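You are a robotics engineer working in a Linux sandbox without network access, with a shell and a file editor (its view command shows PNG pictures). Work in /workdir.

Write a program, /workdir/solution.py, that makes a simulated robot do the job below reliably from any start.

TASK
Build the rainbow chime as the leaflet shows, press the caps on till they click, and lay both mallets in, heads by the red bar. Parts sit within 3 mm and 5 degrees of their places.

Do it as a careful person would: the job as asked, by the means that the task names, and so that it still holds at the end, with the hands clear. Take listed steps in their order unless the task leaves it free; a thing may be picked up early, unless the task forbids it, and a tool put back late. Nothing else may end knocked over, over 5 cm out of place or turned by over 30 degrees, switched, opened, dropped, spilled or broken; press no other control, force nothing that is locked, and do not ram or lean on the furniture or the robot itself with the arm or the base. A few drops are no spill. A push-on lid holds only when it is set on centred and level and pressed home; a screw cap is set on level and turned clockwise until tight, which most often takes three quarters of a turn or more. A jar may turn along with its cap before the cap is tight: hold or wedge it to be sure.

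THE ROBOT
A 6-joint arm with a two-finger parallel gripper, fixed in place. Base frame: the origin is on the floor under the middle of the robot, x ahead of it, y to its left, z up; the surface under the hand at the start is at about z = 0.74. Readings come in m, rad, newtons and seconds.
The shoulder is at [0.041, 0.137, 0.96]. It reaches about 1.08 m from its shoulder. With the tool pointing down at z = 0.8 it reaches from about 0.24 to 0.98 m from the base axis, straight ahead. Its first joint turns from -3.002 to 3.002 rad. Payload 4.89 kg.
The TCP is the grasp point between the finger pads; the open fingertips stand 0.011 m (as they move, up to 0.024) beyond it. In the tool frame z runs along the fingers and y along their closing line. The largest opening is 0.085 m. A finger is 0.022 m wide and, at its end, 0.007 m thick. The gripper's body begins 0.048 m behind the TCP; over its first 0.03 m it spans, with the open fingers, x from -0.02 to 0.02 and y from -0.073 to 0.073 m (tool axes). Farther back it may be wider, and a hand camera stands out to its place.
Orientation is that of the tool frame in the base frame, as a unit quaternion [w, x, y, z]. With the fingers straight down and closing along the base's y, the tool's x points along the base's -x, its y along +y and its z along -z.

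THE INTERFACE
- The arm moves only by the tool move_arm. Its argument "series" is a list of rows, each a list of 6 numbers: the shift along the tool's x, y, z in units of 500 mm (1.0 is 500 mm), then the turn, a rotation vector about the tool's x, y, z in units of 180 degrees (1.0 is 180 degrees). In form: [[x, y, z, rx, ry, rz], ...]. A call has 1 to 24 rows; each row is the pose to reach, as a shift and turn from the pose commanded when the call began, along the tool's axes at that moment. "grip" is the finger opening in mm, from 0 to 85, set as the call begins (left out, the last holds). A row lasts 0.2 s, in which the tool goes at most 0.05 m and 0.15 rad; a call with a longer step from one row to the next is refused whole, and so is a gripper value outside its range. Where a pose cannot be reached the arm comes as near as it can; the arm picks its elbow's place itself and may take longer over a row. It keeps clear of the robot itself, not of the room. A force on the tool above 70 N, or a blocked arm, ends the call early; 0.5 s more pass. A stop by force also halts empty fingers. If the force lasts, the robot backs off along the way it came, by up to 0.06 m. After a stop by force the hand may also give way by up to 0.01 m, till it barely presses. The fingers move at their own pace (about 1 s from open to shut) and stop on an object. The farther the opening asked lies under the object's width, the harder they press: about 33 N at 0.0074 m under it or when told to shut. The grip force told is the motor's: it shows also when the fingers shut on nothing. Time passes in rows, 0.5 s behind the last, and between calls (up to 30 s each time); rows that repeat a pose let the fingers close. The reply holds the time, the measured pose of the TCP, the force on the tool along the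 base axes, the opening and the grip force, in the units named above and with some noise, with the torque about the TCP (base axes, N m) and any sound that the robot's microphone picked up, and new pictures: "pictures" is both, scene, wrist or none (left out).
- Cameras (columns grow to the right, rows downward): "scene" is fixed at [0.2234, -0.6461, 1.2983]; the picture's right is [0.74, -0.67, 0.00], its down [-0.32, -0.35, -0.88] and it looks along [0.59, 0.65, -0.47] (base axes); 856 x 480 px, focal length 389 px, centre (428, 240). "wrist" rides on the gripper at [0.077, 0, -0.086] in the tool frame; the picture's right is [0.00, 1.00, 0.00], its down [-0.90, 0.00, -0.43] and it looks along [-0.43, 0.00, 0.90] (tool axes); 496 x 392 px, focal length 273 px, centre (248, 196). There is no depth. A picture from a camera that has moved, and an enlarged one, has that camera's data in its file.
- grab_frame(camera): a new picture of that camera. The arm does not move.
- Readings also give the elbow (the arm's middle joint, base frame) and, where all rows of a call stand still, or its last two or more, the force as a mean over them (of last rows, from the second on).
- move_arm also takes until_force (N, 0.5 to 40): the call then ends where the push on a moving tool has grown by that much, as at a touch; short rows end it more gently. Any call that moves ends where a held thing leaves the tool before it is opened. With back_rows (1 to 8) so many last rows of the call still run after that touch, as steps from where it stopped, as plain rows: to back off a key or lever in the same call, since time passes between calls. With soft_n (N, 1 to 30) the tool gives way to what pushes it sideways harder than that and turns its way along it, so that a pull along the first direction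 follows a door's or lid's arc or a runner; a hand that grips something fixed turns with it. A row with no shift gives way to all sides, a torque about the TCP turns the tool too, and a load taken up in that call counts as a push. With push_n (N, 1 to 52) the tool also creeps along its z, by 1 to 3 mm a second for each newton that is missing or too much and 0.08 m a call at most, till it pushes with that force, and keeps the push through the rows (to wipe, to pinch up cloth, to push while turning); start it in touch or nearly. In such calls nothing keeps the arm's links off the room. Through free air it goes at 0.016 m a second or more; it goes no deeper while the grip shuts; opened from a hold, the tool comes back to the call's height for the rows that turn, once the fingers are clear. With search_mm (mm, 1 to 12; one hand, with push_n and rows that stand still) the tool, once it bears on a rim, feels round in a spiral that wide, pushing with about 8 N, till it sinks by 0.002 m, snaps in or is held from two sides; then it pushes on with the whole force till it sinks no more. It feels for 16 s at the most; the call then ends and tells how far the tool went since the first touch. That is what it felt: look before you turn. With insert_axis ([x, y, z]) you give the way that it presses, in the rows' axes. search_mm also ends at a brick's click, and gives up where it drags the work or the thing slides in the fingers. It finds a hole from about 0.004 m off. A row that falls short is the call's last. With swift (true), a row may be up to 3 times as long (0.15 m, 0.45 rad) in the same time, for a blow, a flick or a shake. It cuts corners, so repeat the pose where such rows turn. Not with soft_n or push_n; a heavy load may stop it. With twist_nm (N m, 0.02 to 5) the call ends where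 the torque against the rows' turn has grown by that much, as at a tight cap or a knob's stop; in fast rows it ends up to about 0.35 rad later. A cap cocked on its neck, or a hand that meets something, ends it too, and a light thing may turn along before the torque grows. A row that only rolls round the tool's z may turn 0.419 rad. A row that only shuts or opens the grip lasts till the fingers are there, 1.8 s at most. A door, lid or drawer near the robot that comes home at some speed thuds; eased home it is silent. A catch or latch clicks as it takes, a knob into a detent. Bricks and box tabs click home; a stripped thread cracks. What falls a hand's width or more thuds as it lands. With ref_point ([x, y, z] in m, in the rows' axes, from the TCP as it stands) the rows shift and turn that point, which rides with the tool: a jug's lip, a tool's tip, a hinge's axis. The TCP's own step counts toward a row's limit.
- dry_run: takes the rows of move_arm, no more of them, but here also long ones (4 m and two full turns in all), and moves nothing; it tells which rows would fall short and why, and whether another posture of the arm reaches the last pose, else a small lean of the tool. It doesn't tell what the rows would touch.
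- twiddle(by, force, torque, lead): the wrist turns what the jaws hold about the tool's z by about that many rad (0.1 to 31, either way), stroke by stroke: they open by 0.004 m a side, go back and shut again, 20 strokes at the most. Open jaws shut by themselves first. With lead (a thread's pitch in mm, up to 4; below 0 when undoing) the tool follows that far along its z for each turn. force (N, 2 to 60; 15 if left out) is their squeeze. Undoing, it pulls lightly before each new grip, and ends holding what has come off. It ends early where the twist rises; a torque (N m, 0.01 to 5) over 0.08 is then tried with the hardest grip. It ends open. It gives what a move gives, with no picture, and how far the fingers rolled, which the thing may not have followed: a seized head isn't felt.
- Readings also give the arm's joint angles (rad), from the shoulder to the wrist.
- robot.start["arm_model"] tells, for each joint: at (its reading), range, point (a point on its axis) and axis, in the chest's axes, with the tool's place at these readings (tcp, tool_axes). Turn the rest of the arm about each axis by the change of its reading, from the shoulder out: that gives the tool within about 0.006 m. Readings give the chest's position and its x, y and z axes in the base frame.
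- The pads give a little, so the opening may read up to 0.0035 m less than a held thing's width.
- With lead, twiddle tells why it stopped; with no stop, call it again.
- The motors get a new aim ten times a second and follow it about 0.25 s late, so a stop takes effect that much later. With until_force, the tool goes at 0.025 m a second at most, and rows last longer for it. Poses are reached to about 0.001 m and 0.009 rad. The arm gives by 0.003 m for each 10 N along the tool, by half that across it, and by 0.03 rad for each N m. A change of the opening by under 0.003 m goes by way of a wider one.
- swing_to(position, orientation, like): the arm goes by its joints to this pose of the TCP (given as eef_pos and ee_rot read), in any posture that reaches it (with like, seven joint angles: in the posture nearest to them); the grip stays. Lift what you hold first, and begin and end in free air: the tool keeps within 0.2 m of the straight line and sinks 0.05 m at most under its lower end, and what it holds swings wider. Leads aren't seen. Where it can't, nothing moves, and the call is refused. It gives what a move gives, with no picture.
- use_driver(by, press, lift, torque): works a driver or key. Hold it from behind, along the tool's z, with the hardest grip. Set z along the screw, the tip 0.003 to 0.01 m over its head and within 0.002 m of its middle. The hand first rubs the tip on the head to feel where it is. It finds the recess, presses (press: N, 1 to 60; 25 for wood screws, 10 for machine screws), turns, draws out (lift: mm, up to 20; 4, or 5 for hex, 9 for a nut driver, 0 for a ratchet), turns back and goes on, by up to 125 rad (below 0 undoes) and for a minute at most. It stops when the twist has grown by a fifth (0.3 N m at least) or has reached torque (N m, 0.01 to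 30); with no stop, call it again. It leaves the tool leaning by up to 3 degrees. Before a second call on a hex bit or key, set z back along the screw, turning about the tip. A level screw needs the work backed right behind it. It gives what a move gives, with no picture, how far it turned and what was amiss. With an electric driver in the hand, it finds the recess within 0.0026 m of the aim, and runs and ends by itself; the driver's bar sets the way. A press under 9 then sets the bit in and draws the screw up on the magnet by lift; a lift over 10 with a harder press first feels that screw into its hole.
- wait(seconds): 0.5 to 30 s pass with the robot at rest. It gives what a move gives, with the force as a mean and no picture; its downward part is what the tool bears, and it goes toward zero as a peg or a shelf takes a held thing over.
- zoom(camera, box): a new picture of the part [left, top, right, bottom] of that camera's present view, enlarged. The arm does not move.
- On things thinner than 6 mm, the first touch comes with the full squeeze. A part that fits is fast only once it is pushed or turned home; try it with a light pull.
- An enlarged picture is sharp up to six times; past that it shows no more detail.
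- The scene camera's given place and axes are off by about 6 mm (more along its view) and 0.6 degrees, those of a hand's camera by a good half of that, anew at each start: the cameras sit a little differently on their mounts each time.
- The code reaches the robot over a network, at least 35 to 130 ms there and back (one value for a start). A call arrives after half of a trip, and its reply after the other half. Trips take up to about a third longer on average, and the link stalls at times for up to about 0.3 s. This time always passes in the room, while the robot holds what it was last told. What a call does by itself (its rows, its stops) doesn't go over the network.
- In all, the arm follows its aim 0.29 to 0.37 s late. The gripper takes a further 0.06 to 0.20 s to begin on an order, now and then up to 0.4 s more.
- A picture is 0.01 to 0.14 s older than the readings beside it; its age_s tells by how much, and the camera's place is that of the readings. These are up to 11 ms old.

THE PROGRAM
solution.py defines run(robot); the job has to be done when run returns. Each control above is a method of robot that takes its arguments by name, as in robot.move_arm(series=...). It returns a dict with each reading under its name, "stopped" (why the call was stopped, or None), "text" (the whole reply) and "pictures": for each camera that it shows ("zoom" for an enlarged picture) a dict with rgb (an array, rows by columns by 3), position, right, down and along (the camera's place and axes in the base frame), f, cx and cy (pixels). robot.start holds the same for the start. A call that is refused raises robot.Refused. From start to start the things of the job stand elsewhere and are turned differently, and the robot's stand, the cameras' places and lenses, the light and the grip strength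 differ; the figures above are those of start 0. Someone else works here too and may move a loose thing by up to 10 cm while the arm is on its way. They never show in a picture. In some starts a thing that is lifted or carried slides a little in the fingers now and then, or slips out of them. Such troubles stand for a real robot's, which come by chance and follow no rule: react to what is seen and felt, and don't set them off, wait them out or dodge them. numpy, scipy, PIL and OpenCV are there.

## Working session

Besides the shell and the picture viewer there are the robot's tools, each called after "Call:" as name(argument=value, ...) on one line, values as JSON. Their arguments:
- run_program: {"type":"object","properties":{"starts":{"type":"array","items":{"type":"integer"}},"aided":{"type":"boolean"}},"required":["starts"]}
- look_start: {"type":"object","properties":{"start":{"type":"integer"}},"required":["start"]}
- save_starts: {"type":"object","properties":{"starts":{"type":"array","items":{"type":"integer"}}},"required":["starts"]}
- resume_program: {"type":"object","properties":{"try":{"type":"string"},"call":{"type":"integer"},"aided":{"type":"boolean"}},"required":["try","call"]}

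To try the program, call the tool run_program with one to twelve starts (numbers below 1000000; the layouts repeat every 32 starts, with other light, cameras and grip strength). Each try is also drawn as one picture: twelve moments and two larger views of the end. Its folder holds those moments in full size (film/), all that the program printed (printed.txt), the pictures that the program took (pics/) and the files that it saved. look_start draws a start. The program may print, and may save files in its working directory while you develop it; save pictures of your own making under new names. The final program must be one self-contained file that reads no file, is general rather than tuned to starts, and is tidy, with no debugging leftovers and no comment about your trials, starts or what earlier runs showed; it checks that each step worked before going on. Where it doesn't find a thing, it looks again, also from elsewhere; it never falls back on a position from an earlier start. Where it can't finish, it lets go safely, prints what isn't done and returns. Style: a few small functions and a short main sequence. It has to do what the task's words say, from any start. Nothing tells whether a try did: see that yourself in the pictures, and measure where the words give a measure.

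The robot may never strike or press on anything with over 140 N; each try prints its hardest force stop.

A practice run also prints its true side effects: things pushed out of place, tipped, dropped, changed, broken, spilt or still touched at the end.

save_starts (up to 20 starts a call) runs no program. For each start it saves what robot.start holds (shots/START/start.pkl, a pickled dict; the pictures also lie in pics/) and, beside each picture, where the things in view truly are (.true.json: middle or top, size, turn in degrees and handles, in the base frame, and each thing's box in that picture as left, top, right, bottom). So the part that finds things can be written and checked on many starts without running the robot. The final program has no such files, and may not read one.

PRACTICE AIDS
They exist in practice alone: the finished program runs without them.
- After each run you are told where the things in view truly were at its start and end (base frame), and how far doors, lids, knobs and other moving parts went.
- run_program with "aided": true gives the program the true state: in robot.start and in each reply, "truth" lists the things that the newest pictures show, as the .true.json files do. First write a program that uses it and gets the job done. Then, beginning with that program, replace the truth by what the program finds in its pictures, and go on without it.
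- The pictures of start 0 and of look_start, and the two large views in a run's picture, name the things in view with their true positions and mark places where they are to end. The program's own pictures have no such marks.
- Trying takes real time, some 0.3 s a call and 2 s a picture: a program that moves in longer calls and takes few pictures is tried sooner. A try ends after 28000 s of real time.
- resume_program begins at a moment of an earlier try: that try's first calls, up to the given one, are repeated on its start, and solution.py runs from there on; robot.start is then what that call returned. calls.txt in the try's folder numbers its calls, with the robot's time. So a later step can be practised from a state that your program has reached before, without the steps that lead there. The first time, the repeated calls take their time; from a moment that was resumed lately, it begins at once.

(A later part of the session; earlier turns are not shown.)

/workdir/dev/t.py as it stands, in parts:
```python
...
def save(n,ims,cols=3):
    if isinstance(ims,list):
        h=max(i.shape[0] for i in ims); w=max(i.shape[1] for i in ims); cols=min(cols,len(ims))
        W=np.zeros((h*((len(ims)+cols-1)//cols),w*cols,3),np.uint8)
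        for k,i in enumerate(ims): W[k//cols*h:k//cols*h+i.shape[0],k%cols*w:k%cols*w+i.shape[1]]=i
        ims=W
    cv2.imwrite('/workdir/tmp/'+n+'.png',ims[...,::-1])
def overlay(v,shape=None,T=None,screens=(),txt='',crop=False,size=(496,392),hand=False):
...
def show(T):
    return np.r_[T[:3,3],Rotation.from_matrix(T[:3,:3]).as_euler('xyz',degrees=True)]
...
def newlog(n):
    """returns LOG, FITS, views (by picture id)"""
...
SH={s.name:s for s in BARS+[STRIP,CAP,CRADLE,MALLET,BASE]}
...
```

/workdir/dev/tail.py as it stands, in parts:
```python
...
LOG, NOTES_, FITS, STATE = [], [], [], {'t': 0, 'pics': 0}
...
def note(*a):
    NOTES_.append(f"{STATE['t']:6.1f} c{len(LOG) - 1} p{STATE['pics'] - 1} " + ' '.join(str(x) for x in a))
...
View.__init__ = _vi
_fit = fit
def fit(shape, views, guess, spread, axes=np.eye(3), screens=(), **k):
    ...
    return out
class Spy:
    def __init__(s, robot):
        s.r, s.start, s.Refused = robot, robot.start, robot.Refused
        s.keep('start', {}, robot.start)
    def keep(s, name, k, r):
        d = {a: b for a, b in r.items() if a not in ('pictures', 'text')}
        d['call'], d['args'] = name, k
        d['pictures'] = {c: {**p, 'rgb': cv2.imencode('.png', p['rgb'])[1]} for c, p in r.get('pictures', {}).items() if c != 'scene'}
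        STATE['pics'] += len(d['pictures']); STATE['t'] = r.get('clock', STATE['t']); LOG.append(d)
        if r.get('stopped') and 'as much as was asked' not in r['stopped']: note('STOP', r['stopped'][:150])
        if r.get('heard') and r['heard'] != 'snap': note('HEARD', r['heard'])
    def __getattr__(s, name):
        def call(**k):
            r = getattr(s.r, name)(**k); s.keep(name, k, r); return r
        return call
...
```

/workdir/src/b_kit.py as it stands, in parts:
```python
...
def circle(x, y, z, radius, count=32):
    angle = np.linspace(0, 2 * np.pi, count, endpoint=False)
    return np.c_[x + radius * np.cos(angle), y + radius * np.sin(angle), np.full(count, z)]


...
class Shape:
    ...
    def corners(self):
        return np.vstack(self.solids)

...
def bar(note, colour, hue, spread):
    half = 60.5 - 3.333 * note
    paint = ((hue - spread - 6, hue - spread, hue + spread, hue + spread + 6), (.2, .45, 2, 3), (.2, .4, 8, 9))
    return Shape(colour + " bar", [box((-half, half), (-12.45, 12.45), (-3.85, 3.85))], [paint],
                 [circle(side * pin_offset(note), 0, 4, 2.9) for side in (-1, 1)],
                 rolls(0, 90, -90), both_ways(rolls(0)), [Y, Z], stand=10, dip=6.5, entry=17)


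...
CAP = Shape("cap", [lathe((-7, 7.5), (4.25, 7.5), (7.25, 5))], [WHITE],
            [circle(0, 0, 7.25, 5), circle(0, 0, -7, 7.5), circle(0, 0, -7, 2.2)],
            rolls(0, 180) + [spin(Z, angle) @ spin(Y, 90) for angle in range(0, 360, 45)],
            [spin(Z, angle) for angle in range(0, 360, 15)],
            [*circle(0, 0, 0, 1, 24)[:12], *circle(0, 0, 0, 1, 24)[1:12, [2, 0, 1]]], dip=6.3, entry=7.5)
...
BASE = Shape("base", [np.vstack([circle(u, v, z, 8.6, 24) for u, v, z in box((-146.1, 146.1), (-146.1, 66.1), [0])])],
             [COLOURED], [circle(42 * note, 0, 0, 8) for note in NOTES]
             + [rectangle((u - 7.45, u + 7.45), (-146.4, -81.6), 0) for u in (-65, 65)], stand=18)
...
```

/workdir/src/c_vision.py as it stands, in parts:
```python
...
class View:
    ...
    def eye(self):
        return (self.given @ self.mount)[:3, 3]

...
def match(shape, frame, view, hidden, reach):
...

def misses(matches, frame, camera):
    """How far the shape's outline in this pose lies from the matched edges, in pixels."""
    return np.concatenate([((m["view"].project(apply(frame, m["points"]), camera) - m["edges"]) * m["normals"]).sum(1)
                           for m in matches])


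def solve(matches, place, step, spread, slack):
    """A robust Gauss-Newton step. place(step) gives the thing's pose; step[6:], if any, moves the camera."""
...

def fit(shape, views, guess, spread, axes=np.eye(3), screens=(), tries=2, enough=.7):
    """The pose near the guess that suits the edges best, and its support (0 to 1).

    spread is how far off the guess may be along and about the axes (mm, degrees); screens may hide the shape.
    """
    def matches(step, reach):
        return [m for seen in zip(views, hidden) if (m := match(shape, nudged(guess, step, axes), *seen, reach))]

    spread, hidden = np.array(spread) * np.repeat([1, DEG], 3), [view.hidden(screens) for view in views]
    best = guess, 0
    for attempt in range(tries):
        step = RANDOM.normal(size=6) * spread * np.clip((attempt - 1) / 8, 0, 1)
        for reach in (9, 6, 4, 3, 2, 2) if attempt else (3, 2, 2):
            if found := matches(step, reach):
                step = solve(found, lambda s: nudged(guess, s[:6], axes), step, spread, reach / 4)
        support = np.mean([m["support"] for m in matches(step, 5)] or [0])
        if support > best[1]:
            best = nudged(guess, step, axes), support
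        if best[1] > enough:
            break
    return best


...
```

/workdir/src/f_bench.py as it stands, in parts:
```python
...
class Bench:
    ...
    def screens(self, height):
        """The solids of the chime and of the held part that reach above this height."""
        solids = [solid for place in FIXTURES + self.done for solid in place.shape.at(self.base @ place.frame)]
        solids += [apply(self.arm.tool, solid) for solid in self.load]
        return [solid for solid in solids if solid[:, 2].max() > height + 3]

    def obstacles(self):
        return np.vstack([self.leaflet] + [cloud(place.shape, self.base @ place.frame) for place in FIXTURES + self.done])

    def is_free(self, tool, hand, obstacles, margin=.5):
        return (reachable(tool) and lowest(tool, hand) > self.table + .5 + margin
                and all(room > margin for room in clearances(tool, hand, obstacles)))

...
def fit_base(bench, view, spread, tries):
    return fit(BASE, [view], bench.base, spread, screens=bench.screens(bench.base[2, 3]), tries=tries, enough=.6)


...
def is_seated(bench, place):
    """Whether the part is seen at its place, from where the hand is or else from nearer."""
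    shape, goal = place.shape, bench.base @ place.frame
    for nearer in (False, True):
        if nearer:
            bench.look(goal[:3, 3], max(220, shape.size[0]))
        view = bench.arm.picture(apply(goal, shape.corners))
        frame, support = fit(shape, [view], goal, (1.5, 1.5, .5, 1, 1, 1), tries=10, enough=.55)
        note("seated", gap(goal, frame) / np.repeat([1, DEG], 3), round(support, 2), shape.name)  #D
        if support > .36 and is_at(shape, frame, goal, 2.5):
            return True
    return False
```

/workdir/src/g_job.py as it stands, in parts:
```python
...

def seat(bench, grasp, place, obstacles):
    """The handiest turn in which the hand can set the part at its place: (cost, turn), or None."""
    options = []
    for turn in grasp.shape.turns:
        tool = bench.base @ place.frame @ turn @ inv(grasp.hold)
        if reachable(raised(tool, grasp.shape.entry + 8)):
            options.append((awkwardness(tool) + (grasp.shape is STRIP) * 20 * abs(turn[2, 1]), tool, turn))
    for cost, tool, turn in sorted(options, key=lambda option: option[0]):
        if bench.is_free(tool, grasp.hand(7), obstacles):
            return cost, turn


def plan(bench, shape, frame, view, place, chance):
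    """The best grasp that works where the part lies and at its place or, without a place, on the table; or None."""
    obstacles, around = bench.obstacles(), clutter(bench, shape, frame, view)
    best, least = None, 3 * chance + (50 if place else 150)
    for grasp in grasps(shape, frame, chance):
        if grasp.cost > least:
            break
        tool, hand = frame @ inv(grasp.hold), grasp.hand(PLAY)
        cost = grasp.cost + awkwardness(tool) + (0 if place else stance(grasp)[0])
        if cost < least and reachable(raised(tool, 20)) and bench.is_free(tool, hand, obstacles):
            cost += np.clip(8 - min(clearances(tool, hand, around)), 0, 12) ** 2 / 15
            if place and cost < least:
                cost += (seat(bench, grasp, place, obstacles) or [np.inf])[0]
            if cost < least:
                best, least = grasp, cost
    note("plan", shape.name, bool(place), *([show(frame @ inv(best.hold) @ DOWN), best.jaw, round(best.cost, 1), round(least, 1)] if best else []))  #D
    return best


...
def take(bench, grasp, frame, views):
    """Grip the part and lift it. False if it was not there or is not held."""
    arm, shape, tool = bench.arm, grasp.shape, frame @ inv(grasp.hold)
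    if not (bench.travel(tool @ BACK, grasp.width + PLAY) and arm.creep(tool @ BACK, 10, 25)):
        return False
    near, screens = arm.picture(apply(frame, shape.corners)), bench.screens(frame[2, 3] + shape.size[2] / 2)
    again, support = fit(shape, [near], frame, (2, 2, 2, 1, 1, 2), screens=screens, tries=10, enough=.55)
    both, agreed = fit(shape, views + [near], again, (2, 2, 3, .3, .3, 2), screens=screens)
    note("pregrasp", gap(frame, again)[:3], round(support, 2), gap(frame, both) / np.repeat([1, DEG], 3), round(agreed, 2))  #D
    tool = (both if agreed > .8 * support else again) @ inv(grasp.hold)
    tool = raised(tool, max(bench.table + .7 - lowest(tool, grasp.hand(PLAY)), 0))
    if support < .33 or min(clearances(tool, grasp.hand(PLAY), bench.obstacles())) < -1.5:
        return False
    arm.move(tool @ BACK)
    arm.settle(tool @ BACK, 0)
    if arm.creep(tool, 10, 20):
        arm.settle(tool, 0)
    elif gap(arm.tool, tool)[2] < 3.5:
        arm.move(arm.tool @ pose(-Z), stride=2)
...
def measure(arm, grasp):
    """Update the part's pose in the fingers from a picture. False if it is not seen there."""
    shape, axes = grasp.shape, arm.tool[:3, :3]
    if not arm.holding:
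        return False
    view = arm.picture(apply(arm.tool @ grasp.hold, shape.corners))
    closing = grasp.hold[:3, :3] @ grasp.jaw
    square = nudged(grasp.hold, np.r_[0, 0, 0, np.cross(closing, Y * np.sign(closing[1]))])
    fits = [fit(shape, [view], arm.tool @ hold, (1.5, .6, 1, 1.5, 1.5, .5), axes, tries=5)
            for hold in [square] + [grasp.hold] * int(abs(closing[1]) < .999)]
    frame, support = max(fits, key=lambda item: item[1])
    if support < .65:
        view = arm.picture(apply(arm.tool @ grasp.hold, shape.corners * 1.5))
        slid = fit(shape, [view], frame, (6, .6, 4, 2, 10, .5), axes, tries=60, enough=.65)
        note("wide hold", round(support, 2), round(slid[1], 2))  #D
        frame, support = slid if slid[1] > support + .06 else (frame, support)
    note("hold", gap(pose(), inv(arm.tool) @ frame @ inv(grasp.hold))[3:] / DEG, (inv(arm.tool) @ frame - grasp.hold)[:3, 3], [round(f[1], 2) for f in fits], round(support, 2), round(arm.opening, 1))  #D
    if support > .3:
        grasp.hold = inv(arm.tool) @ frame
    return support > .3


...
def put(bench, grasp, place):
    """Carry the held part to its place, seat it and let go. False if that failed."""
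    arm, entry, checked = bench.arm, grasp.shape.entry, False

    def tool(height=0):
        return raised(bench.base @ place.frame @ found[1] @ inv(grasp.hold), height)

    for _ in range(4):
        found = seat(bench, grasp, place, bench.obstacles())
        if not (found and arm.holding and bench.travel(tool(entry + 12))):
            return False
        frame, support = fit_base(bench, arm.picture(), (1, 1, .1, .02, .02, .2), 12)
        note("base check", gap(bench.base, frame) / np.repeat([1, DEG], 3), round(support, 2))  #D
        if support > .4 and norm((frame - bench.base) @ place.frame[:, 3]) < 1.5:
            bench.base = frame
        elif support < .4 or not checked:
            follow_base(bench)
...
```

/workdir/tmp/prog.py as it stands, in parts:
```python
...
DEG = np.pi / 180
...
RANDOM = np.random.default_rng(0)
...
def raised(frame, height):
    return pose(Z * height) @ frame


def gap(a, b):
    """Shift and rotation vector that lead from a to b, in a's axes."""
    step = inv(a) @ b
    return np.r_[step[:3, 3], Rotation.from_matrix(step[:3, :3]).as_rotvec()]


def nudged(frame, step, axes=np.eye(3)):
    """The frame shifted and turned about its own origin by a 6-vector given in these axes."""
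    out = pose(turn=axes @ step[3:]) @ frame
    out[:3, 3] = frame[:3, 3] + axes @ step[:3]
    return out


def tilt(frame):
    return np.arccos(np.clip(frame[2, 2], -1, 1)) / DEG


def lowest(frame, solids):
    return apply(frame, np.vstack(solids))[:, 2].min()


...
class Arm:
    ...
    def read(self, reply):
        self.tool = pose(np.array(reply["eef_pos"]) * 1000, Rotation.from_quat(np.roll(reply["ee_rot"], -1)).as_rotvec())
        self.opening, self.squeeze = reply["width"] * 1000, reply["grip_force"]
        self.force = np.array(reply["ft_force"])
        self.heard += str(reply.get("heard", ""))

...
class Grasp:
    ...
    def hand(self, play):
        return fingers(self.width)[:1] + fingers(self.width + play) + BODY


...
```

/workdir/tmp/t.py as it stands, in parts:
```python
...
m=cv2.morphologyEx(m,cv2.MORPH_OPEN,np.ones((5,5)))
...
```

Call:
run_program(starts=[10,11,8])

```text
start 10: the program ran to its end; ended at 1138 s after 772 calls; force stops 0; side effects: none; picture: runs/010_start10/film.png
truly, at the start (base frame, m): chime base middle [0.778, -0.014, 0.769], turned -93.0 degrees; cork strip middle [0.697, -0.213, 0.754], turned 2.0 degrees; cork strip middle [0.699, -0.26, 0.754], turned 2.0 degrees; red chime bar middle [0.781, 0.267, 0.754], turned -98.0 degrees; orange chime bar middle [0.632, 0.288, 0.754], turned -98.0 degrees; yellow chime bar middle [0.88, 0.253, 0.754], turned -98.0 degrees; green chime bar middle [0.682, 0.281, 0.754], turned -98.0 degrees; teal chime bar middle [0.583, 0.295, 0.754], turned -98.0 degrees; blue chime bar middle [0.83, 0.26, 0.754], turned -98.0 degrees; purple chime bar middle [0.731, 0.274, 0.754], turned -98.0 degrees; mallet cradle middle [0.667, -0.379, 0.754],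 turned 176.0 degrees; mallet cradle middle [0.856, -0.409, 0.754], turned -116.0 degrees; chime mallet middle [0.545, 0.094, 0.764], turned -98.0 degrees; chime mallet middle [0.581, 0.088, 0.764], turned -98.0 degrees; mallet rest middle [0.562, 0.083, 0.754], turned -98.0 degrees; bar rest middle [0.731, 0.274, 0.745], turned -8.0 degrees
truly, at the end (base frame, m): chime base middle [0.778, -0.014, 0.769], turned -93.0 degrees; cork strip middle [0.851, -0.019, 0.776], turned -96.0 degrees; cork strip middle [0.784, -0.014, 0.776], turned -91.0 degrees; red chime bar middle [0.825, 0.109, 0.784], turned 177.0 degrees; orange chime bar middle [0.822, 0.068, 0.784], turned 177.0 degrees; yellow chime bar middle [0.82, 0.026, 0.784], turned 177.0 degrees; green chime bar middle [0.818, -0.017, 0.784], turned 177.0 degrees; teal chime bar middle [0.816, -0.058, 0.784], turned 177.0 degrees; blue chime bar middle [0.813, -0.101, 0.784], turned 177.0 degrees; purple chime bar middle [0.81, -0.143, 0.784], turned 177.0 degrees; mallet cradle middle [0.708, 0.055, 0.764], turned -93.0 degrees; mallet cradle middle [0.7, -0.075, 0.764], turned -93.0 degrees; chime mallet middle [0.721, -0.004, 0.774], turned -93.0 degrees; chime mallet middle [0.688, -0.001, 0.774], turned -93.0 degrees; pin cap middle [0.839, -0.144, 0.797], turned 78.0 degrees; pin cap middle [0.851, -0.018, 0.797], turned -127.0 degrees
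troubles 3 calls 773

start 11: the program ran to its end; ended at 1081 s after 737 calls; force stops 0; side effects: none; picture: runs/010_start11/film.png
truly, at the start (base frame, m): chime base middle [0.839, 0.114, 0.769], turned 89.0 degrees; cork strip middle [0.812, -0.117, 0.754], turned 0.0 degrees; cork strip middle [0.812, -0.164, 0.754], turned 0.0 degrees; red chime bar middle [0.853, 0.417, 0.754], turned -99.0 degrees; orange chime bar middle [0.705, 0.44, 0.754], turned -99.0 degrees; yellow chime bar middle [0.952, 0.403, 0.754], turned -99.0 degrees; green chime bar middle [0.754, 0.432, 0.754], turned -99.0 degrees; teal chime bar middle [0.655, 0.447, 0.754], turned -99.0 degrees; blue chime bar middle [0.902, 0.41, 0.754], turned -99.0 degrees; purple chime bar middle [0.804, 0.425, 0.754], turned -99.0 degrees; mallet cradle middle [0.667, -0.052, 0.754], turned 88.0 degrees; mallet cradle middle [0.719, -0.297, 0.754], turned 134.0 degrees; chime mallet middle [0.642, 0.126, 0.764], turned -90.0 degrees; chime mallet middle [0.679, 0.126, 0.764], turned -90.0 degrees; pin cap middle [0.881, -0.25, 0.747], turned 173.0 degrees; pin cap middle [0.884, -0.215, 0.747], turned 53.0 degrees
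truly, at the end (base frame, m): chime base middle [0.838, 0.114, 0.769], turned 89.0 degrees; cork strip middle [0.765, 0.116, 0.776], turned 86.0 degrees; cork strip middle [0.832, 0.114, 0.776], turned -89.0 degrees; red chime bar middle [0.795, -0.011, 0.784], turned 178.0 degrees; orange chime bar middle [0.796, 0.031, 0.784], turned 178.0 degrees; yellow chime bar middle [0.797, 0.072, 0.784], turned 178.0 degrees; green chime bar middle [0.799, 0.115, 0.784], turned 178.0 degrees; teal chime bar middle [0.8, 0.157, 0.784], turned 178.0 degrees; blue chime bar middle [0.801, 0.199, 0.784], turned 179.0 degrees; purple chime bar middle [0.801, 0.241, 0.784], turned 179.0 degrees; mallet cradle middle [0.911, 0.047, 0.764], turned 89.0 degrees; mallet cradle middle [0.914, 0.177, 0.764], turned 89.0 degrees; chime mallet middle [0.895, 0.105, 0.774], turned 88.0 degrees; chime mallet middle [0.929, 0.103, 0.774], turned 89.0 degrees; pin cap middle [0.768, 0.158, 0.797], turned -169.0 degrees; pin cap middle [0.774, 0.242, 0.797], turned -69.0 degrees
troubles 2 calls 738

start 8: the program ran to its end; ended at 1028 s after 698 calls; force stops 0; side effects: none; picture: runs/010_start8/film.png
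truly, at the start (base frame, m): chime base middle [0.738, 0.124, 0.769], turned -92.0 degrees; cork strip middle [0.66, -0.116, 0.754], turned 0.0 degrees; cork strip middle [0.661, -0.163, 0.754], turned 0.0 degrees; red chime bar middle [0.705, 0.408, 0.754], turned -98.0 degrees; orange chime bar middle [0.556, 0.429, 0.754], turned -98.0 degrees; yellow chime bar middle [0.804, 0.394, 0.754], turned -98.0 degrees; green chime bar middle [0.606, 0.422, 0.754], turned -98.0 degrees; teal chime bar middle [0.507, 0.436, 0.754], turned -98.0 degrees; blue chime bar middle [0.754, 0.401, 0.754], turned -98.0 degrees; purple chime bar middle [0.655, 0.415, 0.754], turned -98.0 degrees; mallet cradle middle [0.54, -0.265, 0.754], turned 175.0 degrees; mallet cradle middle [0.587, -0.25, 0.754], turned 173.0 degrees; chime mallet middle [0.486, 0.02, 0.764], turned -83.0 degrees; chime mallet middle [0.522, 0.024, 0.764], turned -83.0 degrees; bar rest middle [0.655, 0.415, 0.745], turned -8.0 degrees; white petal middle [0.6, 0.736, 0.792], turned -90.0 degrees
truly, at the end (base frame, m): chime base middle [0.738, 0.124, 0.769], turned -92.0 degrees; cork strip middle [0.812, 0.122, 0.776], turned 86.0 degrees; cork strip middle [0.745, 0.124, 0.776], turned -89.0 degrees; red chime bar middle [0.781, 0.249, 0.784], turned 178.0 degrees; orange chime bar middle [0.781, 0.207, 0.784], turned 178.0 degrees; yellow chime bar middle [0.779, 0.165, 0.784], turned 178.0 degrees; green chime bar middle [0.778, 0.123, 0.784], turned 179.0 degrees; teal chime bar middle [0.778, 0.081, 0.784], turned 178.0 degrees; blue chime bar middle [0.777, 0.039, 0.784], turned 178.0 degrees; purple chime bar middle [0.774, -0.004, 0.784], turned 178.0 degrees; mallet cradle middle [0.666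, 0.19, 0.764], turned -92.0 degrees; mallet cradle middle [0.662, 0.06, 0.764], turned -92.0 degrees; chime mallet middle [0.682, 0.133, 0.774], turned -91.0 degrees; chime mallet middle [0.646, 0.133, 0.774], turned -91.0 degrees; pin cap middle [0.812, 0.122, 0.797], turned -166.0 degrees; pin cap middle [0.803, -0.004, 0.797], turned -93.0 degrees
troubles 0 calls 699
```

```bash
cd /workdir && python dev/odd.py 010 150
```

```text
== 010_start10
teal   363.0 c245 p84 TROUBLE teal bar 25.4 [582.9 297.2 791.3 -4.5 1.1 81.6]
teal   363.0 c245 p84 park [ 588.7 -430.9 765.2 -0. 6. -20. ] part [ 586.1 -430.1 748.8 3.5 5. -20. ] 6
cap    543.1 c371 p130 pregrasp [ 0.37 -0.27 -0.38] 0.11 [-0. -0. 0. -0.06 -0.01 0.16] 0.48
cap    543.1 c371 p130 TROUBLE cap 25.9 [ 709.5 -312.8 800.9 0. -0.1 -36.7]
cap    547.8 c378 p134 inspect cap [ 659.8 -268.7 742.5 -179.4 89.8 2.7] 0.4
cap    877.0 c610 p212 inspect cradle [ 667.6 -379. 753.9 -2. -1.2 85.6] 0.46
cradle 950.0 c651 p223 TROUBLE cradle 14.200000000000001 [ 855.9 -410.2 791.7 -0.3 -0.6 -26.3]
cradle 950.0 c651 p223 park [585.6 -77.9 772.6 -0. -0. -20. ] part [585.6 -78.1 753.9 -0.4 -1.4 159.7] 1
mallet 1111.5 c753 p257 hold [19.23 0.97 -2.1 ] [ 0.08 -0.16 0.46] [0.86, 0.86] 0.86 9.6
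mallet 1137.7 c772 p262 end cpu 128 low inspects 11
== 010_start11
cap    489.1 c339 p123 plan cap False [ 730.2 -235.4 765.3 0.2 45. -46. ] [ 0.87 -0.5 -0. ] 7.0 53.6
cap    519.0 c350 p124 TROUBLE cap 14.9 [ 730.9 -235.6 784.9 0.2 46.2 -45.7]
cap    519.0 c350 p124 park [663.2 306.1 766.5 0. -24. 0. ] part [678.6 306.1 748.6 113.2 -28. 78.7] 110
cap    538.5 c363 p128 plan cap False [659.5 300.9 766.9 0. -45. -0.6] [-0. -1. -0.] 6.6 12.3
cap    556.4 c372 p129 TROUBLE cap 14.1 [660. 300.4 786.2 0.1 -45. -0.8]
cap    556.4 c372 p129 park [ 656.9 -246.5 766.5 0. 24. -40. ] part [ 646.6 -237.9 749.1 0. 21.1 140. ] 21
cradle 907.9 c622 p213 felt [ 0.05 -0.5 -0.56] [-0.8 0.3 0.5]
mallet 1080.8 c737 p254 end cpu 104 low inspects 3
== 010_start8
cap    533.6 c362 p126 base check [ 0.45 1.21 -0.01 -0. -0. -0.02] 0.68
cap    628.8 c429 p147 inspect cap [ 731.5 -219.8 747.6 -0.3 0.2 2.2] 0.47
cap    821.1 c568 p197 inspect cradle [ 539.9 -264.6 753.9 -179.9 -0.7 85.2] 0.5
cradle 864.8 c593 p205 inspect cradle [ 586.4 -249.4 753.6 179.9 -0.5 83.2] 0.5
mallet 1028.2 c698 p240 end cpu 86 low inspects 3
```

View /workdir/runs/010_start11/film.png

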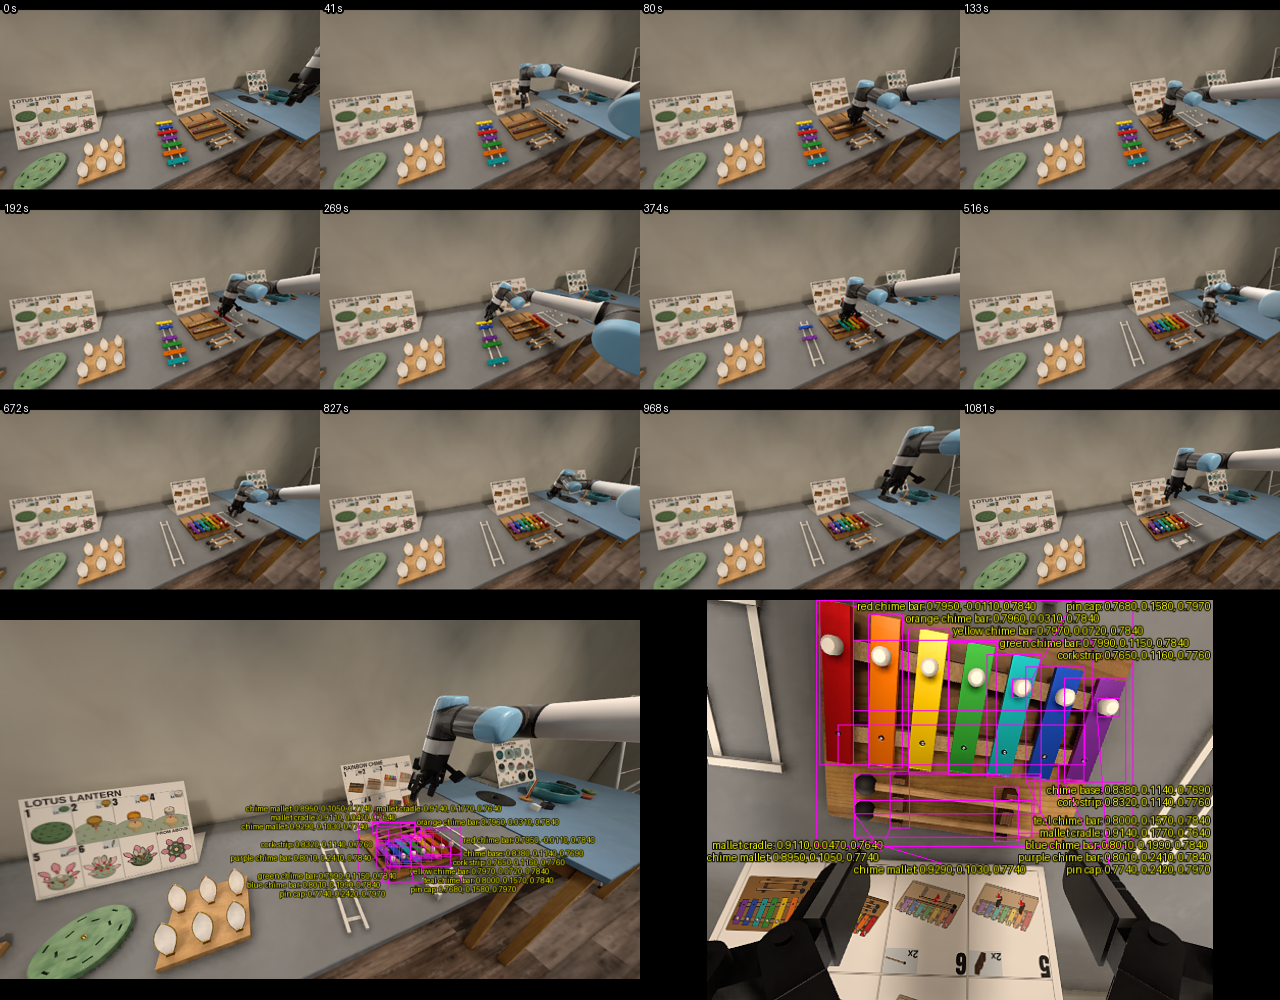

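```bash
cd /workdir && cut -c1-190 runs/010_start10/notes.txt | sed 's/  */ /g' | grep -B7 -A1 -E "TROUBLE (teal|cradle)" | grep -v spot; echo; cut -c1-230 runs/010_start11/notes.txt | sed 's/  */ /g' | grep -m1 -B4 -A4 "plan cap False"; for s in 8 10 11; do grep -h " inspect " runs/010_start$s/notes.txt | awk '{printf "%s:%s ", substr($5,1,3), $NF}'; echo; done
```

```text
 346.6 c235 p82 inspect teal bar [583.6 295.4 751.8 -5.3 -0.8 82. ] 0.64
 346.6 c235 p82 plan teal bar True [582. 295.6 768.5 -5.3 0. 81.9] [0. 1. 0.] 0.0 0.4
 353.1 c238 p83 pregrasp [0.07 0.23 1.64] 0.74 [ 0.16 0.25 0.93 0.78 0.99 -0.25] 0.67
 361.2 c243 p83 gripped 25.4 42.0 [-0.61 -1.16 -0.23] [0. 1.3 0.3]
 363.0 c245 p84 hold [-3.48 -0.17 -0.02] [ 0.27 -0.18 -0.38] [0.73] 0.73 25.4
 363.0 c245 p84 TROUBLE teal bar 25.4 [582.9 297.2 791.3 -4.5 1.1 81.6]
 363.0 c245 p84 park [ 588.7 -430.9 765.2 -0. 6. -20. ] part [ 586.1 -430.1 748.8 3.5 5. -20. ] 6
--
 933.5 c639 p221 inspect cradle [ 855.8 -408.9 752.5 0.5 -0.4 153.7] 0.66
 933.5 c639 p221 plan cradle True [ 855.9 -408.7 771.7 -0.5 0. -26.3] [-0. -1. -0.] 0.1 0.2
 938.0 c642 p222 pregrasp [ 0.19 -0.15 0.52] 0.67 [ 0.01 -0.06 0.17 -0.13 0.04 0.02] 0.66
 948.5 c649 p222 gripped 14.2 41.7 [-0.06 0.6 0.45] [ 0.7 -0.8 0.4]
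 950.0 c651 p223 hold [-0.44 1.01 0.29] [-0.16 -0.08 -0.05] [0.71] 0.71 14.2
 950.0 c651 p223 TROUBLE cradle 14.200000000000001 [ 855.9 -410.2 791.7 -0.3 -0.6 -26.3]
 950.0 c651 p223 park [585.6 -77.9 772.6 -0. -0. -20. ] part [585.6 -78.1 753.9 -0.4 -1.4 159.7] 1

 481.0 c333 p119 spot cap [(0.43, 832.0, -214.0, 746.0), (0.41, 872.0, -308.0, 746.0), (0.4, 886.0, -216.0, 746.0), (0.4, 884.0, -250.0, 746.0), (0.4, 724.0, -228.0, 746.0), (0.4, 806.0, -292.0, 746.0), (0.36, 976.0, -322.0, 746.0
 487.2 c335 p120 spot cap [(0.45, 724.0, -228.0, 746.0)]
 489.1 c338 p122 spot cap [(0.45, 724.0, -230.0, 746.0), (0.36, 720.0, -224.0, 764.0), (0.24, 718.0, -222.0, 778.0), (0.11, 720.0, -208.0, 794.0), (0.08, 720.0, -182.0, 794.0)]
 489.1 c339 p123 inspect cap [ 722.6 -227.4 744.6 179.5 -0.4 13.9] 0.68
 489.1 c339 p123 plan cap False [ 730.2 -235.4 765.3 0.2 45. -46. ] [ 0.87 -0.5 -0. ] 7.0 53.6
 503.7 c342 p124 pregrasp [ 0.05 -0.41 -0.35] 0.7 [ 0. -0.32 -0.46 1.24 -0.41 0.94] 0.54
 517.5 c349 p124 gripped 14.9 29.7 [ 0.01 0.09 -0.12] [-0.4 0.2 -0.4]
 519.0 c350 p124 TROUBLE cap 14.9 [ 730.9 -235.6 784.9 0.2 46.2 -45.7]
 519.0 c350 p124 park [663.2 306.1 766.5 0. -24. 0. ] part [678.6 306.1 748.6 113.2 -28. 78.7] 110
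cor:0.77 cor:0.77 red:0.79 ora:0.76 yel:0.6 gre:0.75 tea:0.7 blu:0.71 pur:0.68 cap:0.79 cap:0.76 cap:0.79 cap:0.47 cap:0.25 cap:0.2 cap:0.34 cap:0.8 cap:0.79 cap:0.74 cra:0.5 cra:0.65 cra:0.5 cra:0.66 mal:0.77 mal:0.84 
cor:0.77 cor:0.81 red:0.7 ora:0.72 yel:0.79 gre:0.7 tea:0.64 tea:0.78 blu:0.65 pur:0.63 cap:0.67 cap:0.25 cap:0.25 cap:0.4 cap:0.16 cap:0.71 cap:0.82 cap:0.78 cap:0.79 cap:0.8 cap:0.7 cap:0.55 cap:0.18 cap:0.16 cap:0.13 cra:0.55 cra:0.46 cra:0.22 cra:0.15 cra:0.66 cra:0.56 cra:0.35 cra:0.16 cra:0.14 mal:0.74 mal:0.84 
cor:0.78 cor:0.78 red:0.82 ora:0.78 yel:0.75 gre:0.69 tea:0.71 blu:0.75 pur:0.63 cap:0.68 cap:0.67 cap:0.75 cap:0.7 cap:0.55 cap:0.21 cap:0.18 cap:0.14 cap:0.71 cap:0.79 cap:0.71 cap:0.65 cra:0.64 cra:0.64 mal:0.75 mal:0.82 
```

```bash
cd /workdir/dev && cat > u7.py <<'E'
# u7.py RUN id... : all fits whose last view is id, best few, with every view
from t import *
ims=[]
for a in sys.argv[1:]:
    if '_' in a: L,F,V=newlog(a); continue
    i,n=(a.split(':')+['1'])[:2]; fs=sorted([f for f in F if f['views'][-1]==int(i)],key=lambda f:-f['out'][1])
    print(i,[(round(f['out'][1],2),round(tilt(f['out'][0]))) for f in fs[:8]])
    for f in fs[:int(n)]:
        for j in f['views'][-2:]:
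            ims.append(overlay(V(j,f['mount']),SH[f['shape']],f['out'][0],f['screens'],txt=f"p{j} {f['by']} {f['out'][1]:.2f} tilt {tilt(f['out'][0]):.0f}",crop=True,size=(372,294)))
save('m',ims,4)
E
python u7.py 010_start11 123:2 010_start8 147:1 197:2 010_start10 212:1
```

```text
123 [(np.float64(0.68), 179), (np.float64(0.34), 3), (np.float64(0.27), 89), (np.float64(0.25), 89), (np.float64(0.24), 88), (np.float64(0.24), 90), (np.float64(0.22), 90), (np.float64(0.22), 89)]
147 [(np.float64(0.47), 0), (np.float64(0.47), 0), (np.float64(0.47), 179), (np.float64(0.34), 89), (np.float64(0.34), 90), (np.float64(0.34), 93), (np.float64(0.33), 90), (np.float64(0.3), 90)]
197 [(np.float64(0.65), 1), (np.float64(0.5), 179), (np.float64(0.5), 179), (np.float64(0.39), 177), (np.float64(0.33), 4), (np.float64(0.19), 88), (np.float64(0.18), 91), (np.float64(0.18), 91)]
212 [(np.float64(0.57), 0), (np.float64(0.55), 1), (np.float64(0.52), 180), (np.float64(0.46), 2), (np.float64(0.29), 4), (np.float64(0.29), 180), (np.float64(0.24), 6), (np.float64(0.22), 4)]
```

View /workdir/tmp/m.png

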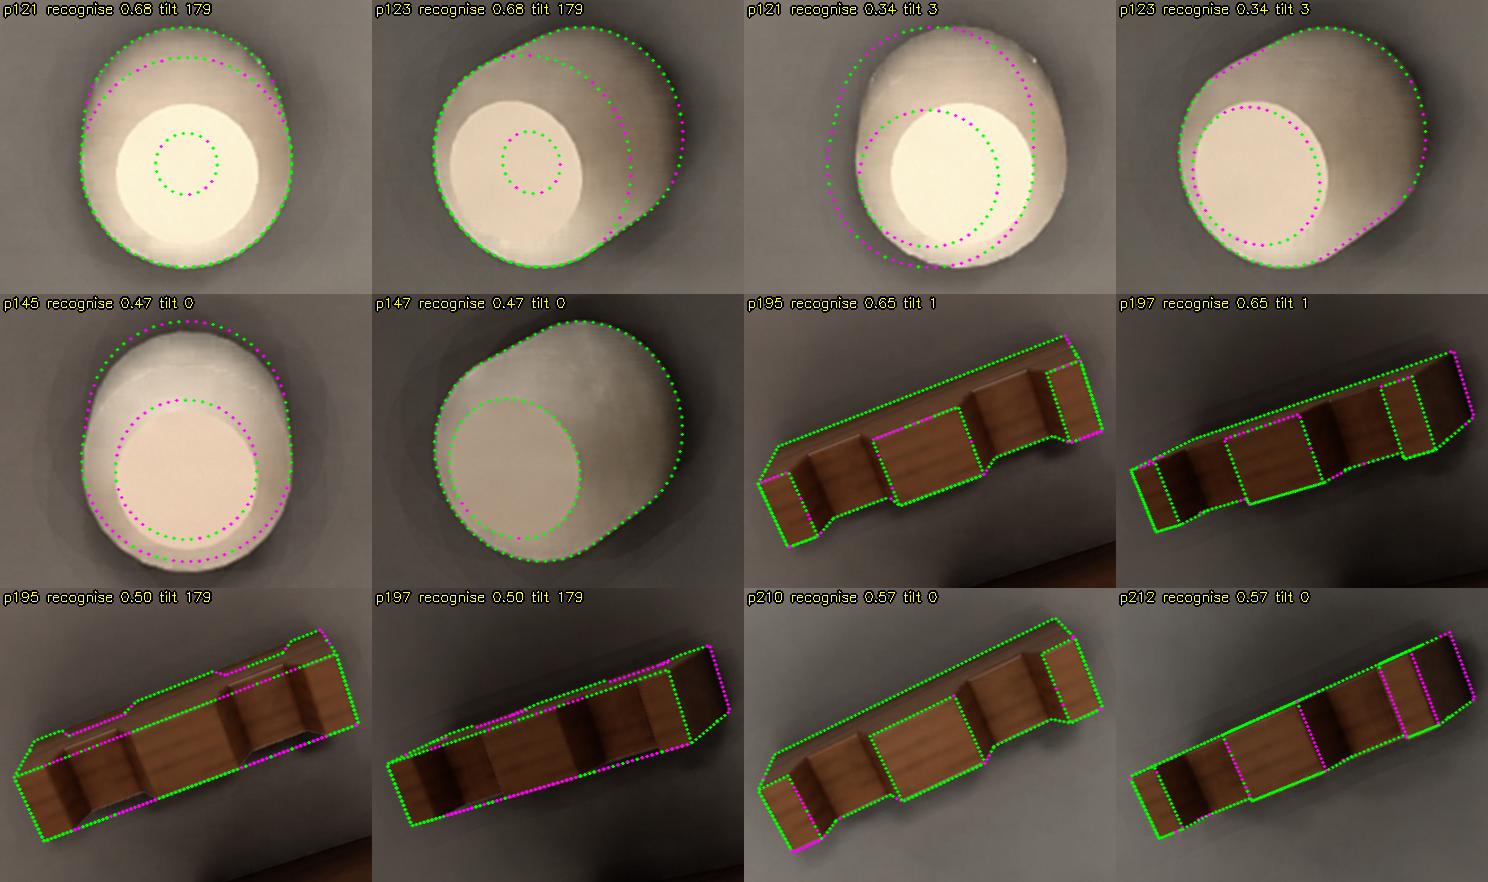

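```bash
cd /workdir && cat > dev/ed.py <<'E'
def sub(f,a,b,n=1):
    f='/workdir/'+(f if '/' in f else 'src/'+f); s=open(f).read(); assert s.count(a)>=1,(f,a); open(f,'w').write(s.replace(a,b,n))
def span(f,a,b,new):
    f='/workdir/src/'+f; s=open(f).read(); i=s.index(a); j=s.index(b,i+1) if b else len(s); open(f,'w').write(s[:i]+new+s[j:])
E
cd dev && python - <<'E'
from ed import *
span('c_vision.py','def fit(',None,'''def fit(shape, view, guess, spread, tries, screens=(), axes=np.eye(3), enough=.7):
    """The pose near the guess that suits the edges in the view best, and its support (0 to 1).

    spread is how far off the guess may be along and about the axes (mm, degrees); screens may hide the shape.
    """
    spread, hidden, best = np.array(spread) * np.repeat([1, DEG], 3), view.hidden(screens), (guess, 0)
    for attempt in range(tries):
        step = RANDOM.normal(size=6) * spread * np.clip((attempt - 2) / 6, 0, 1)
        for reach in (22, 14, 9, 6, 4, 3, 2, 2)[5 if attempt == 0 else 2 * (attempt % 2):]:
            if found := match(shape, nudged(guess, step, axes), view, hidden, reach):
                step = solve([found], lambda s: nudged(guess, s[:6], axes), step, spread, reach / 4)
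        found = match(shape, nudged(guess, step, axes), view, hidden, 5)
        if found and found["support"] > best[1]:
            best = nudged(guess, step, axes), found["support"]
        if best[1] > enough:
            break
    return best


def fit_all(shape, views, guess, spread, tries, screens=()):
    """Like fit, for several views: each is fitted alone, and they lose support if no one pose suits them all."""
    fits = [fit(shape, view, guess, spread, tries, screens) for view in views]
    seen = [match(shape, frame, view, view.hidden(screens), 2) for view, (frame, _) in zip(views, fits)]
    if None in seen:
        return guess, 0
    step, spread = np.zeros(6), np.array(spread) * np.repeat([1, DEG], 3)
    for slack in (40, 10, 3, 2):
        step = solve(seen, lambda s: nudged(guess, s), step, spread, slack)
    frame = nudged(guess, step)
    discord = max(np.mean(abs(misses([m], frame))) * norm(frame[:3, 3] - m["view"].eye) / m["view"].focal for m in seen)
    return frame, np.mean([support for _, support in fits]) / (1 + (discord / 1.5) ** 4)


def recognise(shape, views, guess, screens):
    """The pose and support of a part near the upright guess, on whatever side it lies and however it leans."""
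    fits = []
    for rest in shape.rests:
        frame = raised(guess @ rest, shape.corners[:, 2].min() - lowest(rest, shape.solids))
        frame, support = fit_all(shape, views, frame, (2, 2, 3, .3, .3, 15 if shape is CAP else 4), 8, screens)
        fits.append((frame, support - .05 * bool(fits)))
        if fits[0][1] > .68:
            return fits[0]
    frame, support = max(fits, key=lambda item: item[1])
    leaning = fit_all(shape, views, frame, (4, 4, 5, 12, 8, 6), 24, screens) if .2 < support < .6 else (frame, 0)
    return leaning if leaning[1] > support + .07 else (frame, support)
''')
sub('c_vision.py','def misses(matches, frame, camera):','def misses(matches, frame, camera=np.zeros(6)):')
sub('b_kit.py','circle(0, 0, -7, 7.5), ','')
sub('b_kit.py','stand=10, dip=6.5','stand=10, dip=5.5')
sub('f_bench.py',"fit(BASE, [view], bench.base, spread, screens=bench.screens(bench.base[2, 3]), tries=tries, enough=.6)","fit(BASE, view, bench.base, spread, tries, bench.screens(bench.base[2, 3]), enough=.6)")
sub('f_bench.py',"fit(shape, [view], goal, (1.5, 1.5, .5, 1, 1, 1), tries=10, enough=.55)","fit(shape, view, goal, (1.5, 1.5, .5, 1, 1, 1), 10, enough=.55)")
sub('f_bench.py',"obstacles, margin=.5):","obstacles, margin):")
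span('g_job.py',"    again, support = fit(shape, [near]","    tool = raised(tool, max(",'''    again, support = fit(shape, near, frame, (2, 2, 2, .5, .5, 2), 12, screens)
    both, agreed = fit_all(shape, views + [near], again, (2, 2, 3, .3, .3, 2), 3, screens)
    note("pregrasp", gap(frame, again)[:3], round(support, 2), gap(frame, both) / np.repeat([1, DEG], 3), round(agreed, 2))  #D
    tool = (both if agreed > .8 * support and norm(gap(again, both)[:3]) < 4 else again) @ inv(grasp.hold)
''')
sub('g_job.py',"fit(shape, [view], arm.tool @ hold, (1.5, .6, 1, 1.5, 1.5, .5), axes, tries=5)","fit(shape, view, arm.tool @ hold, (1.5, .6, 1, 1.5, 1.5, .5), 5, axes=axes)")
sub('g_job.py',"fit(shape, [view], frame, (6, .6, 4, 2, 10, .5), axes, tries=60, enough=.65)","fit(shape, view, frame, (6, .6, 4, 2, 10, .5), 60, axes=axes, enough=.65)")
sub('g_job.py',"def seat(bench, grasp, place, obstacles):","def seat(bench, grasp, place, obstacles, margin):")
sub('g_job.py',"if bench.is_free(tool, grasp.hand(7), obstacles):","if bench.is_free(tool, grasp.hand(7), obstacles, margin):")
sub('g_job.py',"bench.is_free(tool, hand, obstacles):","bench.is_free(tool, hand, obstacles, .5):")
sub('g_job.py',"seat(bench, grasp, place, obstacles) or","seat(bench, grasp, place, obstacles, 1) or")
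sub('g_job.py',"seat(bench, grasp, place, bench.obstacles())","seat(bench, grasp, place, bench.obstacles(), -1)")
s=open('tail.py').read()
a=s.index('_fit = fit'); b=s.index('class Spy')
s=s[:a]+'''def _keepfit(shape, views, guess, spread, tries, screens, out, by, **k):
    if by not in ('fit_all', '<listcomp>') or 'axes' in k:
        FITS.append(dict(shape=shape.name, views=[v.id for v in views], guess=guess, spread=spread, tries=tries, screens=[np.float32(x) for x in screens], k=k, out=out,
                         mount=views[0].mount.copy(), by=by))
    return out
_fit, _fit_all = fit, fit_all
def fit(shape, view, guess, spread, tries, screens=(), **k):
    return _keepfit(shape, [view], guess, spread, tries, screens, _fit(shape, view, guess, spread, tries, screens, **k), sys._getframe(1).f_code.co_name, **k)
def fit_all(shape, views, guess, spread, tries, screens=()):
    return _keepfit(shape, views, guess, spread, tries, screens, _fit_all(shape, views, guess, spread, tries, screens), sys._getframe(1).f_code.co_name)
'''+s[b:]
open('tail.py','w').write(s)
E
cat > v3.py <<'E'
from t import *
for run in sys.argv[1:]:
    L,F,V=newlog(run); seen=set()
    for f in F:
        if f['by']=='recognise' and tuple(f['views']) not in seen:
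            seen.add(tuple(f['views'])); sh=SH[f['shape']]; vs=[V(i,f['mount']) for i in f['views']]
            t0=time.time(); fr,s=recognise(sh,vs,f['guess'],f['screens']); t0=time.time()-t0
            alt=[fit_all(sh,vs,raised(f['guess']@r,sh.corners[:,2].min()-lowest(r,sh.solids)),(2,2,3,.3,.3,15 if sh is CAP else 4),8)[1] for r in sh.rests[1:4]]
            print(f['views'][-1],sh.name[:6],show(fr)[2:5].round(1),round(s,2),np.round(alt,2),round(t0,1),end=' | ')
    print()
E
python v3.py 010_start8 010_start10 010_start11 | sed 's/  */ /g'
```

```text
22 cork s [753.5 -0.1 -0.2] 0.69 [0.62 0.34] 0.1 | 30 cork s [765.5 90.6 0. ] 0.66 [0.71 0.45] 0.8 | 50 red ba [753. -0.8 -0.1] 0.8 [0. 0.] 0.1 | 58 orange [753.7 -0.9 -0. ] 0.85 [0.01 0.01] 0.1 | 66 yellow [753.7 -0.5 0.5] 0.84 [0.02 0.01] 0.1 | 74 green [753.2 -0.9 -0.1] 0.78 [0. 0.] 0.0 | 82 teal b [753.3 -0.9 0.1] 0.81 [0. 0.] 0.1 | 90 blue b [753.8 -0.8 -0.1] 0.8 [0. 0.34] 0.1 | 98 purple [753.4 -0.6 0.3] 0.77 [0. 0.] 0.1 | 123 cap [747. -0.2 -0.1] 0.79 [0.59 0.36 0.08] 0.0 | 131 cap [747.3 -0.1 0.2] 0.81 [0.61 0.36 0.15] 0.1 | 139 cap [748.2 -0.2 -0. ] 0.8 [0.61 0.36 0.15] 0.1 | 147 cap [747.8 -0. 0.6] 0.81 [0.62 0.34 0.2 ] 0.0 | 155 cap [747.5 -0.1 0. ] 0.81 [0.61 0.36 0.11] 0.0 | 163 cap [747.2 0. 0.2] 0.81 [0.62 0.36 0.07] 0.1 | 172 cap [747.8 -0.1 0.2] 0.8 [0.62 0.36 0.08] 0.1 | 197 cradle [ 753.6 -179.8 -0.4] 0.56 [0. 0.01 0.26] 3.3 | 205 cradle [753.5 0.1 -0.4] 0.71 [0.1 0. 0.47] 2.2 | 225 mallet [763.6 -0. 0.1] 0.82 [] 0.0 | 233 mallet [763.5 -0. 0.1] 0.85 [] 0.0 | 
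22 cork s [752.7 -0. -0.2] 0.73 [0.67 0.29] 0.3 | 30 cork s [765.3 90.4 -0. ] 0.66 [0.71 0.5 ] 0.6 | 50 red ba [752.2 -0.8 0.1] 0.81 [0.01 0. ] 0.1 | 58 orange [752.9 -1.2 0. ] 0.82 [0.02 0. ] 0.1 | 66 yellow [752.6 -0.5 0.5] 0.81 [0.01 0. ] 0.1 | 74 green [752.9 -0.4 0.2] 0.78 [0.01 0. ] 0.1 | 82 teal b [753.1 -0.4 0.2] 0.79 [0. 0.] 0.1 | 88 teal b [743.4 0.2 -0.1] 0.81 [0.01 0.03] 0.1 | 96 blue b [754.3 0.3 -0.4] 0.82 [0.41 0.35] 0.1 | 104 purple [754. -0.1 -0.1] 0.76 [0.01 0.41] 0.1 | 129 cap [747.7 -0.3 -0.2] 0.8 [0.59 0.33 0.09] 0.0 | 134 cap [745.5 -94. 89.9] 0.17 [0.11 0.02 0.17] 2.4 | 139 cap [748. -0.1 -0.2] 0.8 [0.58 0.36 0.26] 0.1 | 147 cap [747.1 -0.2 -0. ] 0.82 [0.6 0.35 0.12] 0.1 | 155 cap [747.3 -0.1 0.1] 0.82 [0.59 0.34 0.15] 0.1 | 163 cap [747.9 -0.2 -0. ] 0.82 [0.6 0.37 0.32] 0.1 | 171 cap [747.7 -0.2 -0. ] 0.82 [0.6 0.33 0.33] 0.1 | 179 cap [747.5 0.1 -0.1] 0.8 [0.58 0.33 0.36] 0.1 | 187 cap [746.7 -0.2 0.1] 0.79 [0.59 0.33 0.21] 0.1 | 212 cradle [753.7 0.1 -0.7] 0.69 [0.25 0.13 0.61] 0.3 | 221 cradle [752.5 0.4 -0.4] 0.7 [0.04 0.08 0.63] 0.4 | 227 cradle [753.5 -0.5 -0.4] 0.66 [0.25 0.23 0.56] 2.1 | 247 mallet [763.6 -0. -0. ] 0.8 [] 0.0 | 255 mallet [763.8 0. 0.2] 0.84 [] 0.0 | 
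22 cork s [753.1 0.1 -0.2] 0.75 [0.54 0.29] 0.4 | 30 cork s [753.7 -0.1 -0.2] 0.64 [0.66 0.36] 0.9 | 50 red ba [753.1 0.2 0.2] 0.87 [0.03 0.01] 0.1 | 58 orange [752.4 -1.2 -0.1] 0.83 [0.01 0.32] 0.1 | 66 yellow [753.6 0.5 0.2] 0.87 [0.12 0.06] 0.1 | 74 green [753.3 -0.3 0.1] 0.78 [0. 0.31] 0.1 | 82 teal b [752.6 -1.1 0. ] 0.8 [0. 0.27] 0.1 | 90 blue b [754. 0.5 0.2] 0.84 [0. 0.11] 0.1 | 98 purple [753.2 0.1 0.1] 0.76 [0. 0.27] 0.1 | 123 cap [747.5 -0.2 -0. ] 0.76 [0.56 0.34 0.1 ] 0.1 | 128 cap [747.7 0.9 89.9] 0.69 [0.27 0.39 0.06] 2.6 | 133 cap [748.2 -0. 0.5] 0.78 [0.56 0.32 0.1 ] 0.1 | 142 cap [745.9 -0.2 -0.1] 0.76 [0.55 0.34 0.26] 0.0 | 151 cap [747.4 -0.2 -0.3] 0.78 [0.56 0.32 0.35] 0.1 | 159 cap [746.5 -0.2 -0.1] 0.79 [0.57 0.32 0.3 ] 0.1 | 167 cap [746.9 -0.2 -0.2] 0.79 [0.58 0.32 0.36] 0.1 | 175 cap [747.4 -0.3 -0.2] 0.79 [0.57 0.33 0.28] 0.1 | 183 cap [748. -0.7 -0.4] 0.76 [0.55 0.12 0.3 ] 0.1 | 209 cradle [752.6 -0.1 0.4] 0.63 [0.25 0.03 0.59] 2.0 | 217 cradle [752.8 -0. 0.1] 0.69 [0.24 0.12 0.51] 0.4 | 238 mallet [762.9 -0. 0.1] 0.79 [] 0.1 | 247 mallet [763.7 0. 0. ] 0.83 [] 0.0 | 
```

```bash
cd /workdir/dev && cat > v4.py <<'E'
from t import *
ims=[]
for a in sys.argv[1:]:
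    if '_' in a: L,F,V=newlog(a); continue
    i,rs=a.split(':'); f=[f for f in F if f['by']=='recognise' and f['views'][-1]==int(i)][0]
    sh=SH[f['shape']]; vs=[V(i,f['mount']) for i in f['views']]; print(a,'guess',show(f['guess']))
    for k in rs:
        r=sh.rests[int(k)]; g=raised(f['guess']@r,sh.corners[:,2].min()-lowest(r,sh.solids)); sp=(2,2,3,.3,.3,15 if sh is CAP else 4)
        for v in vs:
            fr,s=fit(sh,v,g,sp,8,f['screens']); print('  ',k,show(fr),round(s,2)); ims.append(overlay(v,sh,fr,f['screens'],crop=True,size=(372,294),txt=f'p{v.id} rest{k} {s:.2f}'))
        fr,s=fit_all(sh,vs,g,sp,8,f['screens']); print('  all',show(fr),round(s,2))
save('m',ims,4)
E
python v4.py 010_start8 30:01 197:03 010_start11 209:03
```

```text
30:01 guess [ 660.   -162.    761.63    0.      0.      0.  ]
   0 [ 660.38 -162.8   754.3    -0.03    0.04    0.41] 0.85
   0 [ 660.3  -162.54  754.37    0.01    0.07    0.34] 0.74
  all [ 660.29 -162.86  754.15   -0.1    -0.14    0.36] 0.64
   1 [ 659.93 -158.57  766.14   90.1     0.      0.42] 0.6
   1 [ 659.93 -157.59  767.81   90.27    0.      0.44] 0.85
  all [ 660.05 -158.69  765.47   90.57    0.03    0.43] 0.71
197:03 guess [ 538.   -260.    771.41    0.      0.     84.  ]
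   0 [ 540.   -264.71  753.52    0.13   -0.16   85.11] 0.71
   0 [ 540.1  -265.16  753.04    0.6    -0.17   84.97] 0.71
  all [ 539.97 -264.74  753.8     0.14   -0.15   85.08] 0.36
   3 [ 539.94 -264.7   753.56  179.92   -0.16   85.1 ] 0.57
   3 [ 539.03 -261.67  764.    179.72    0.48   85.04] 0.34
  all [ 539.66 -264.53  754.44 -179.39   -0.14   84.91] 0.29
209:03 guess [668.   -52.   753.31   0.     0.     0.  ]
   0 [666.48 -52.19 753.52   0.02   0.35  -1.51] 0.61
   0 [666.65 -52.48 751.87  -0.02   0.04  -1.46] 0.65
  all [666.58 -52.2  752.56  -0.09   0.39  -1.56] 0.63
   3 [ 666.69  -52.18  752.26 -179.99    0.36   -1.45] 0.7
   3 [666.47 -52.34 752.21 179.96  -0.24  -1.36] 0.48
  all [666.51 -52.21 752.52 179.88   0.08  -1.48] 0.59
```

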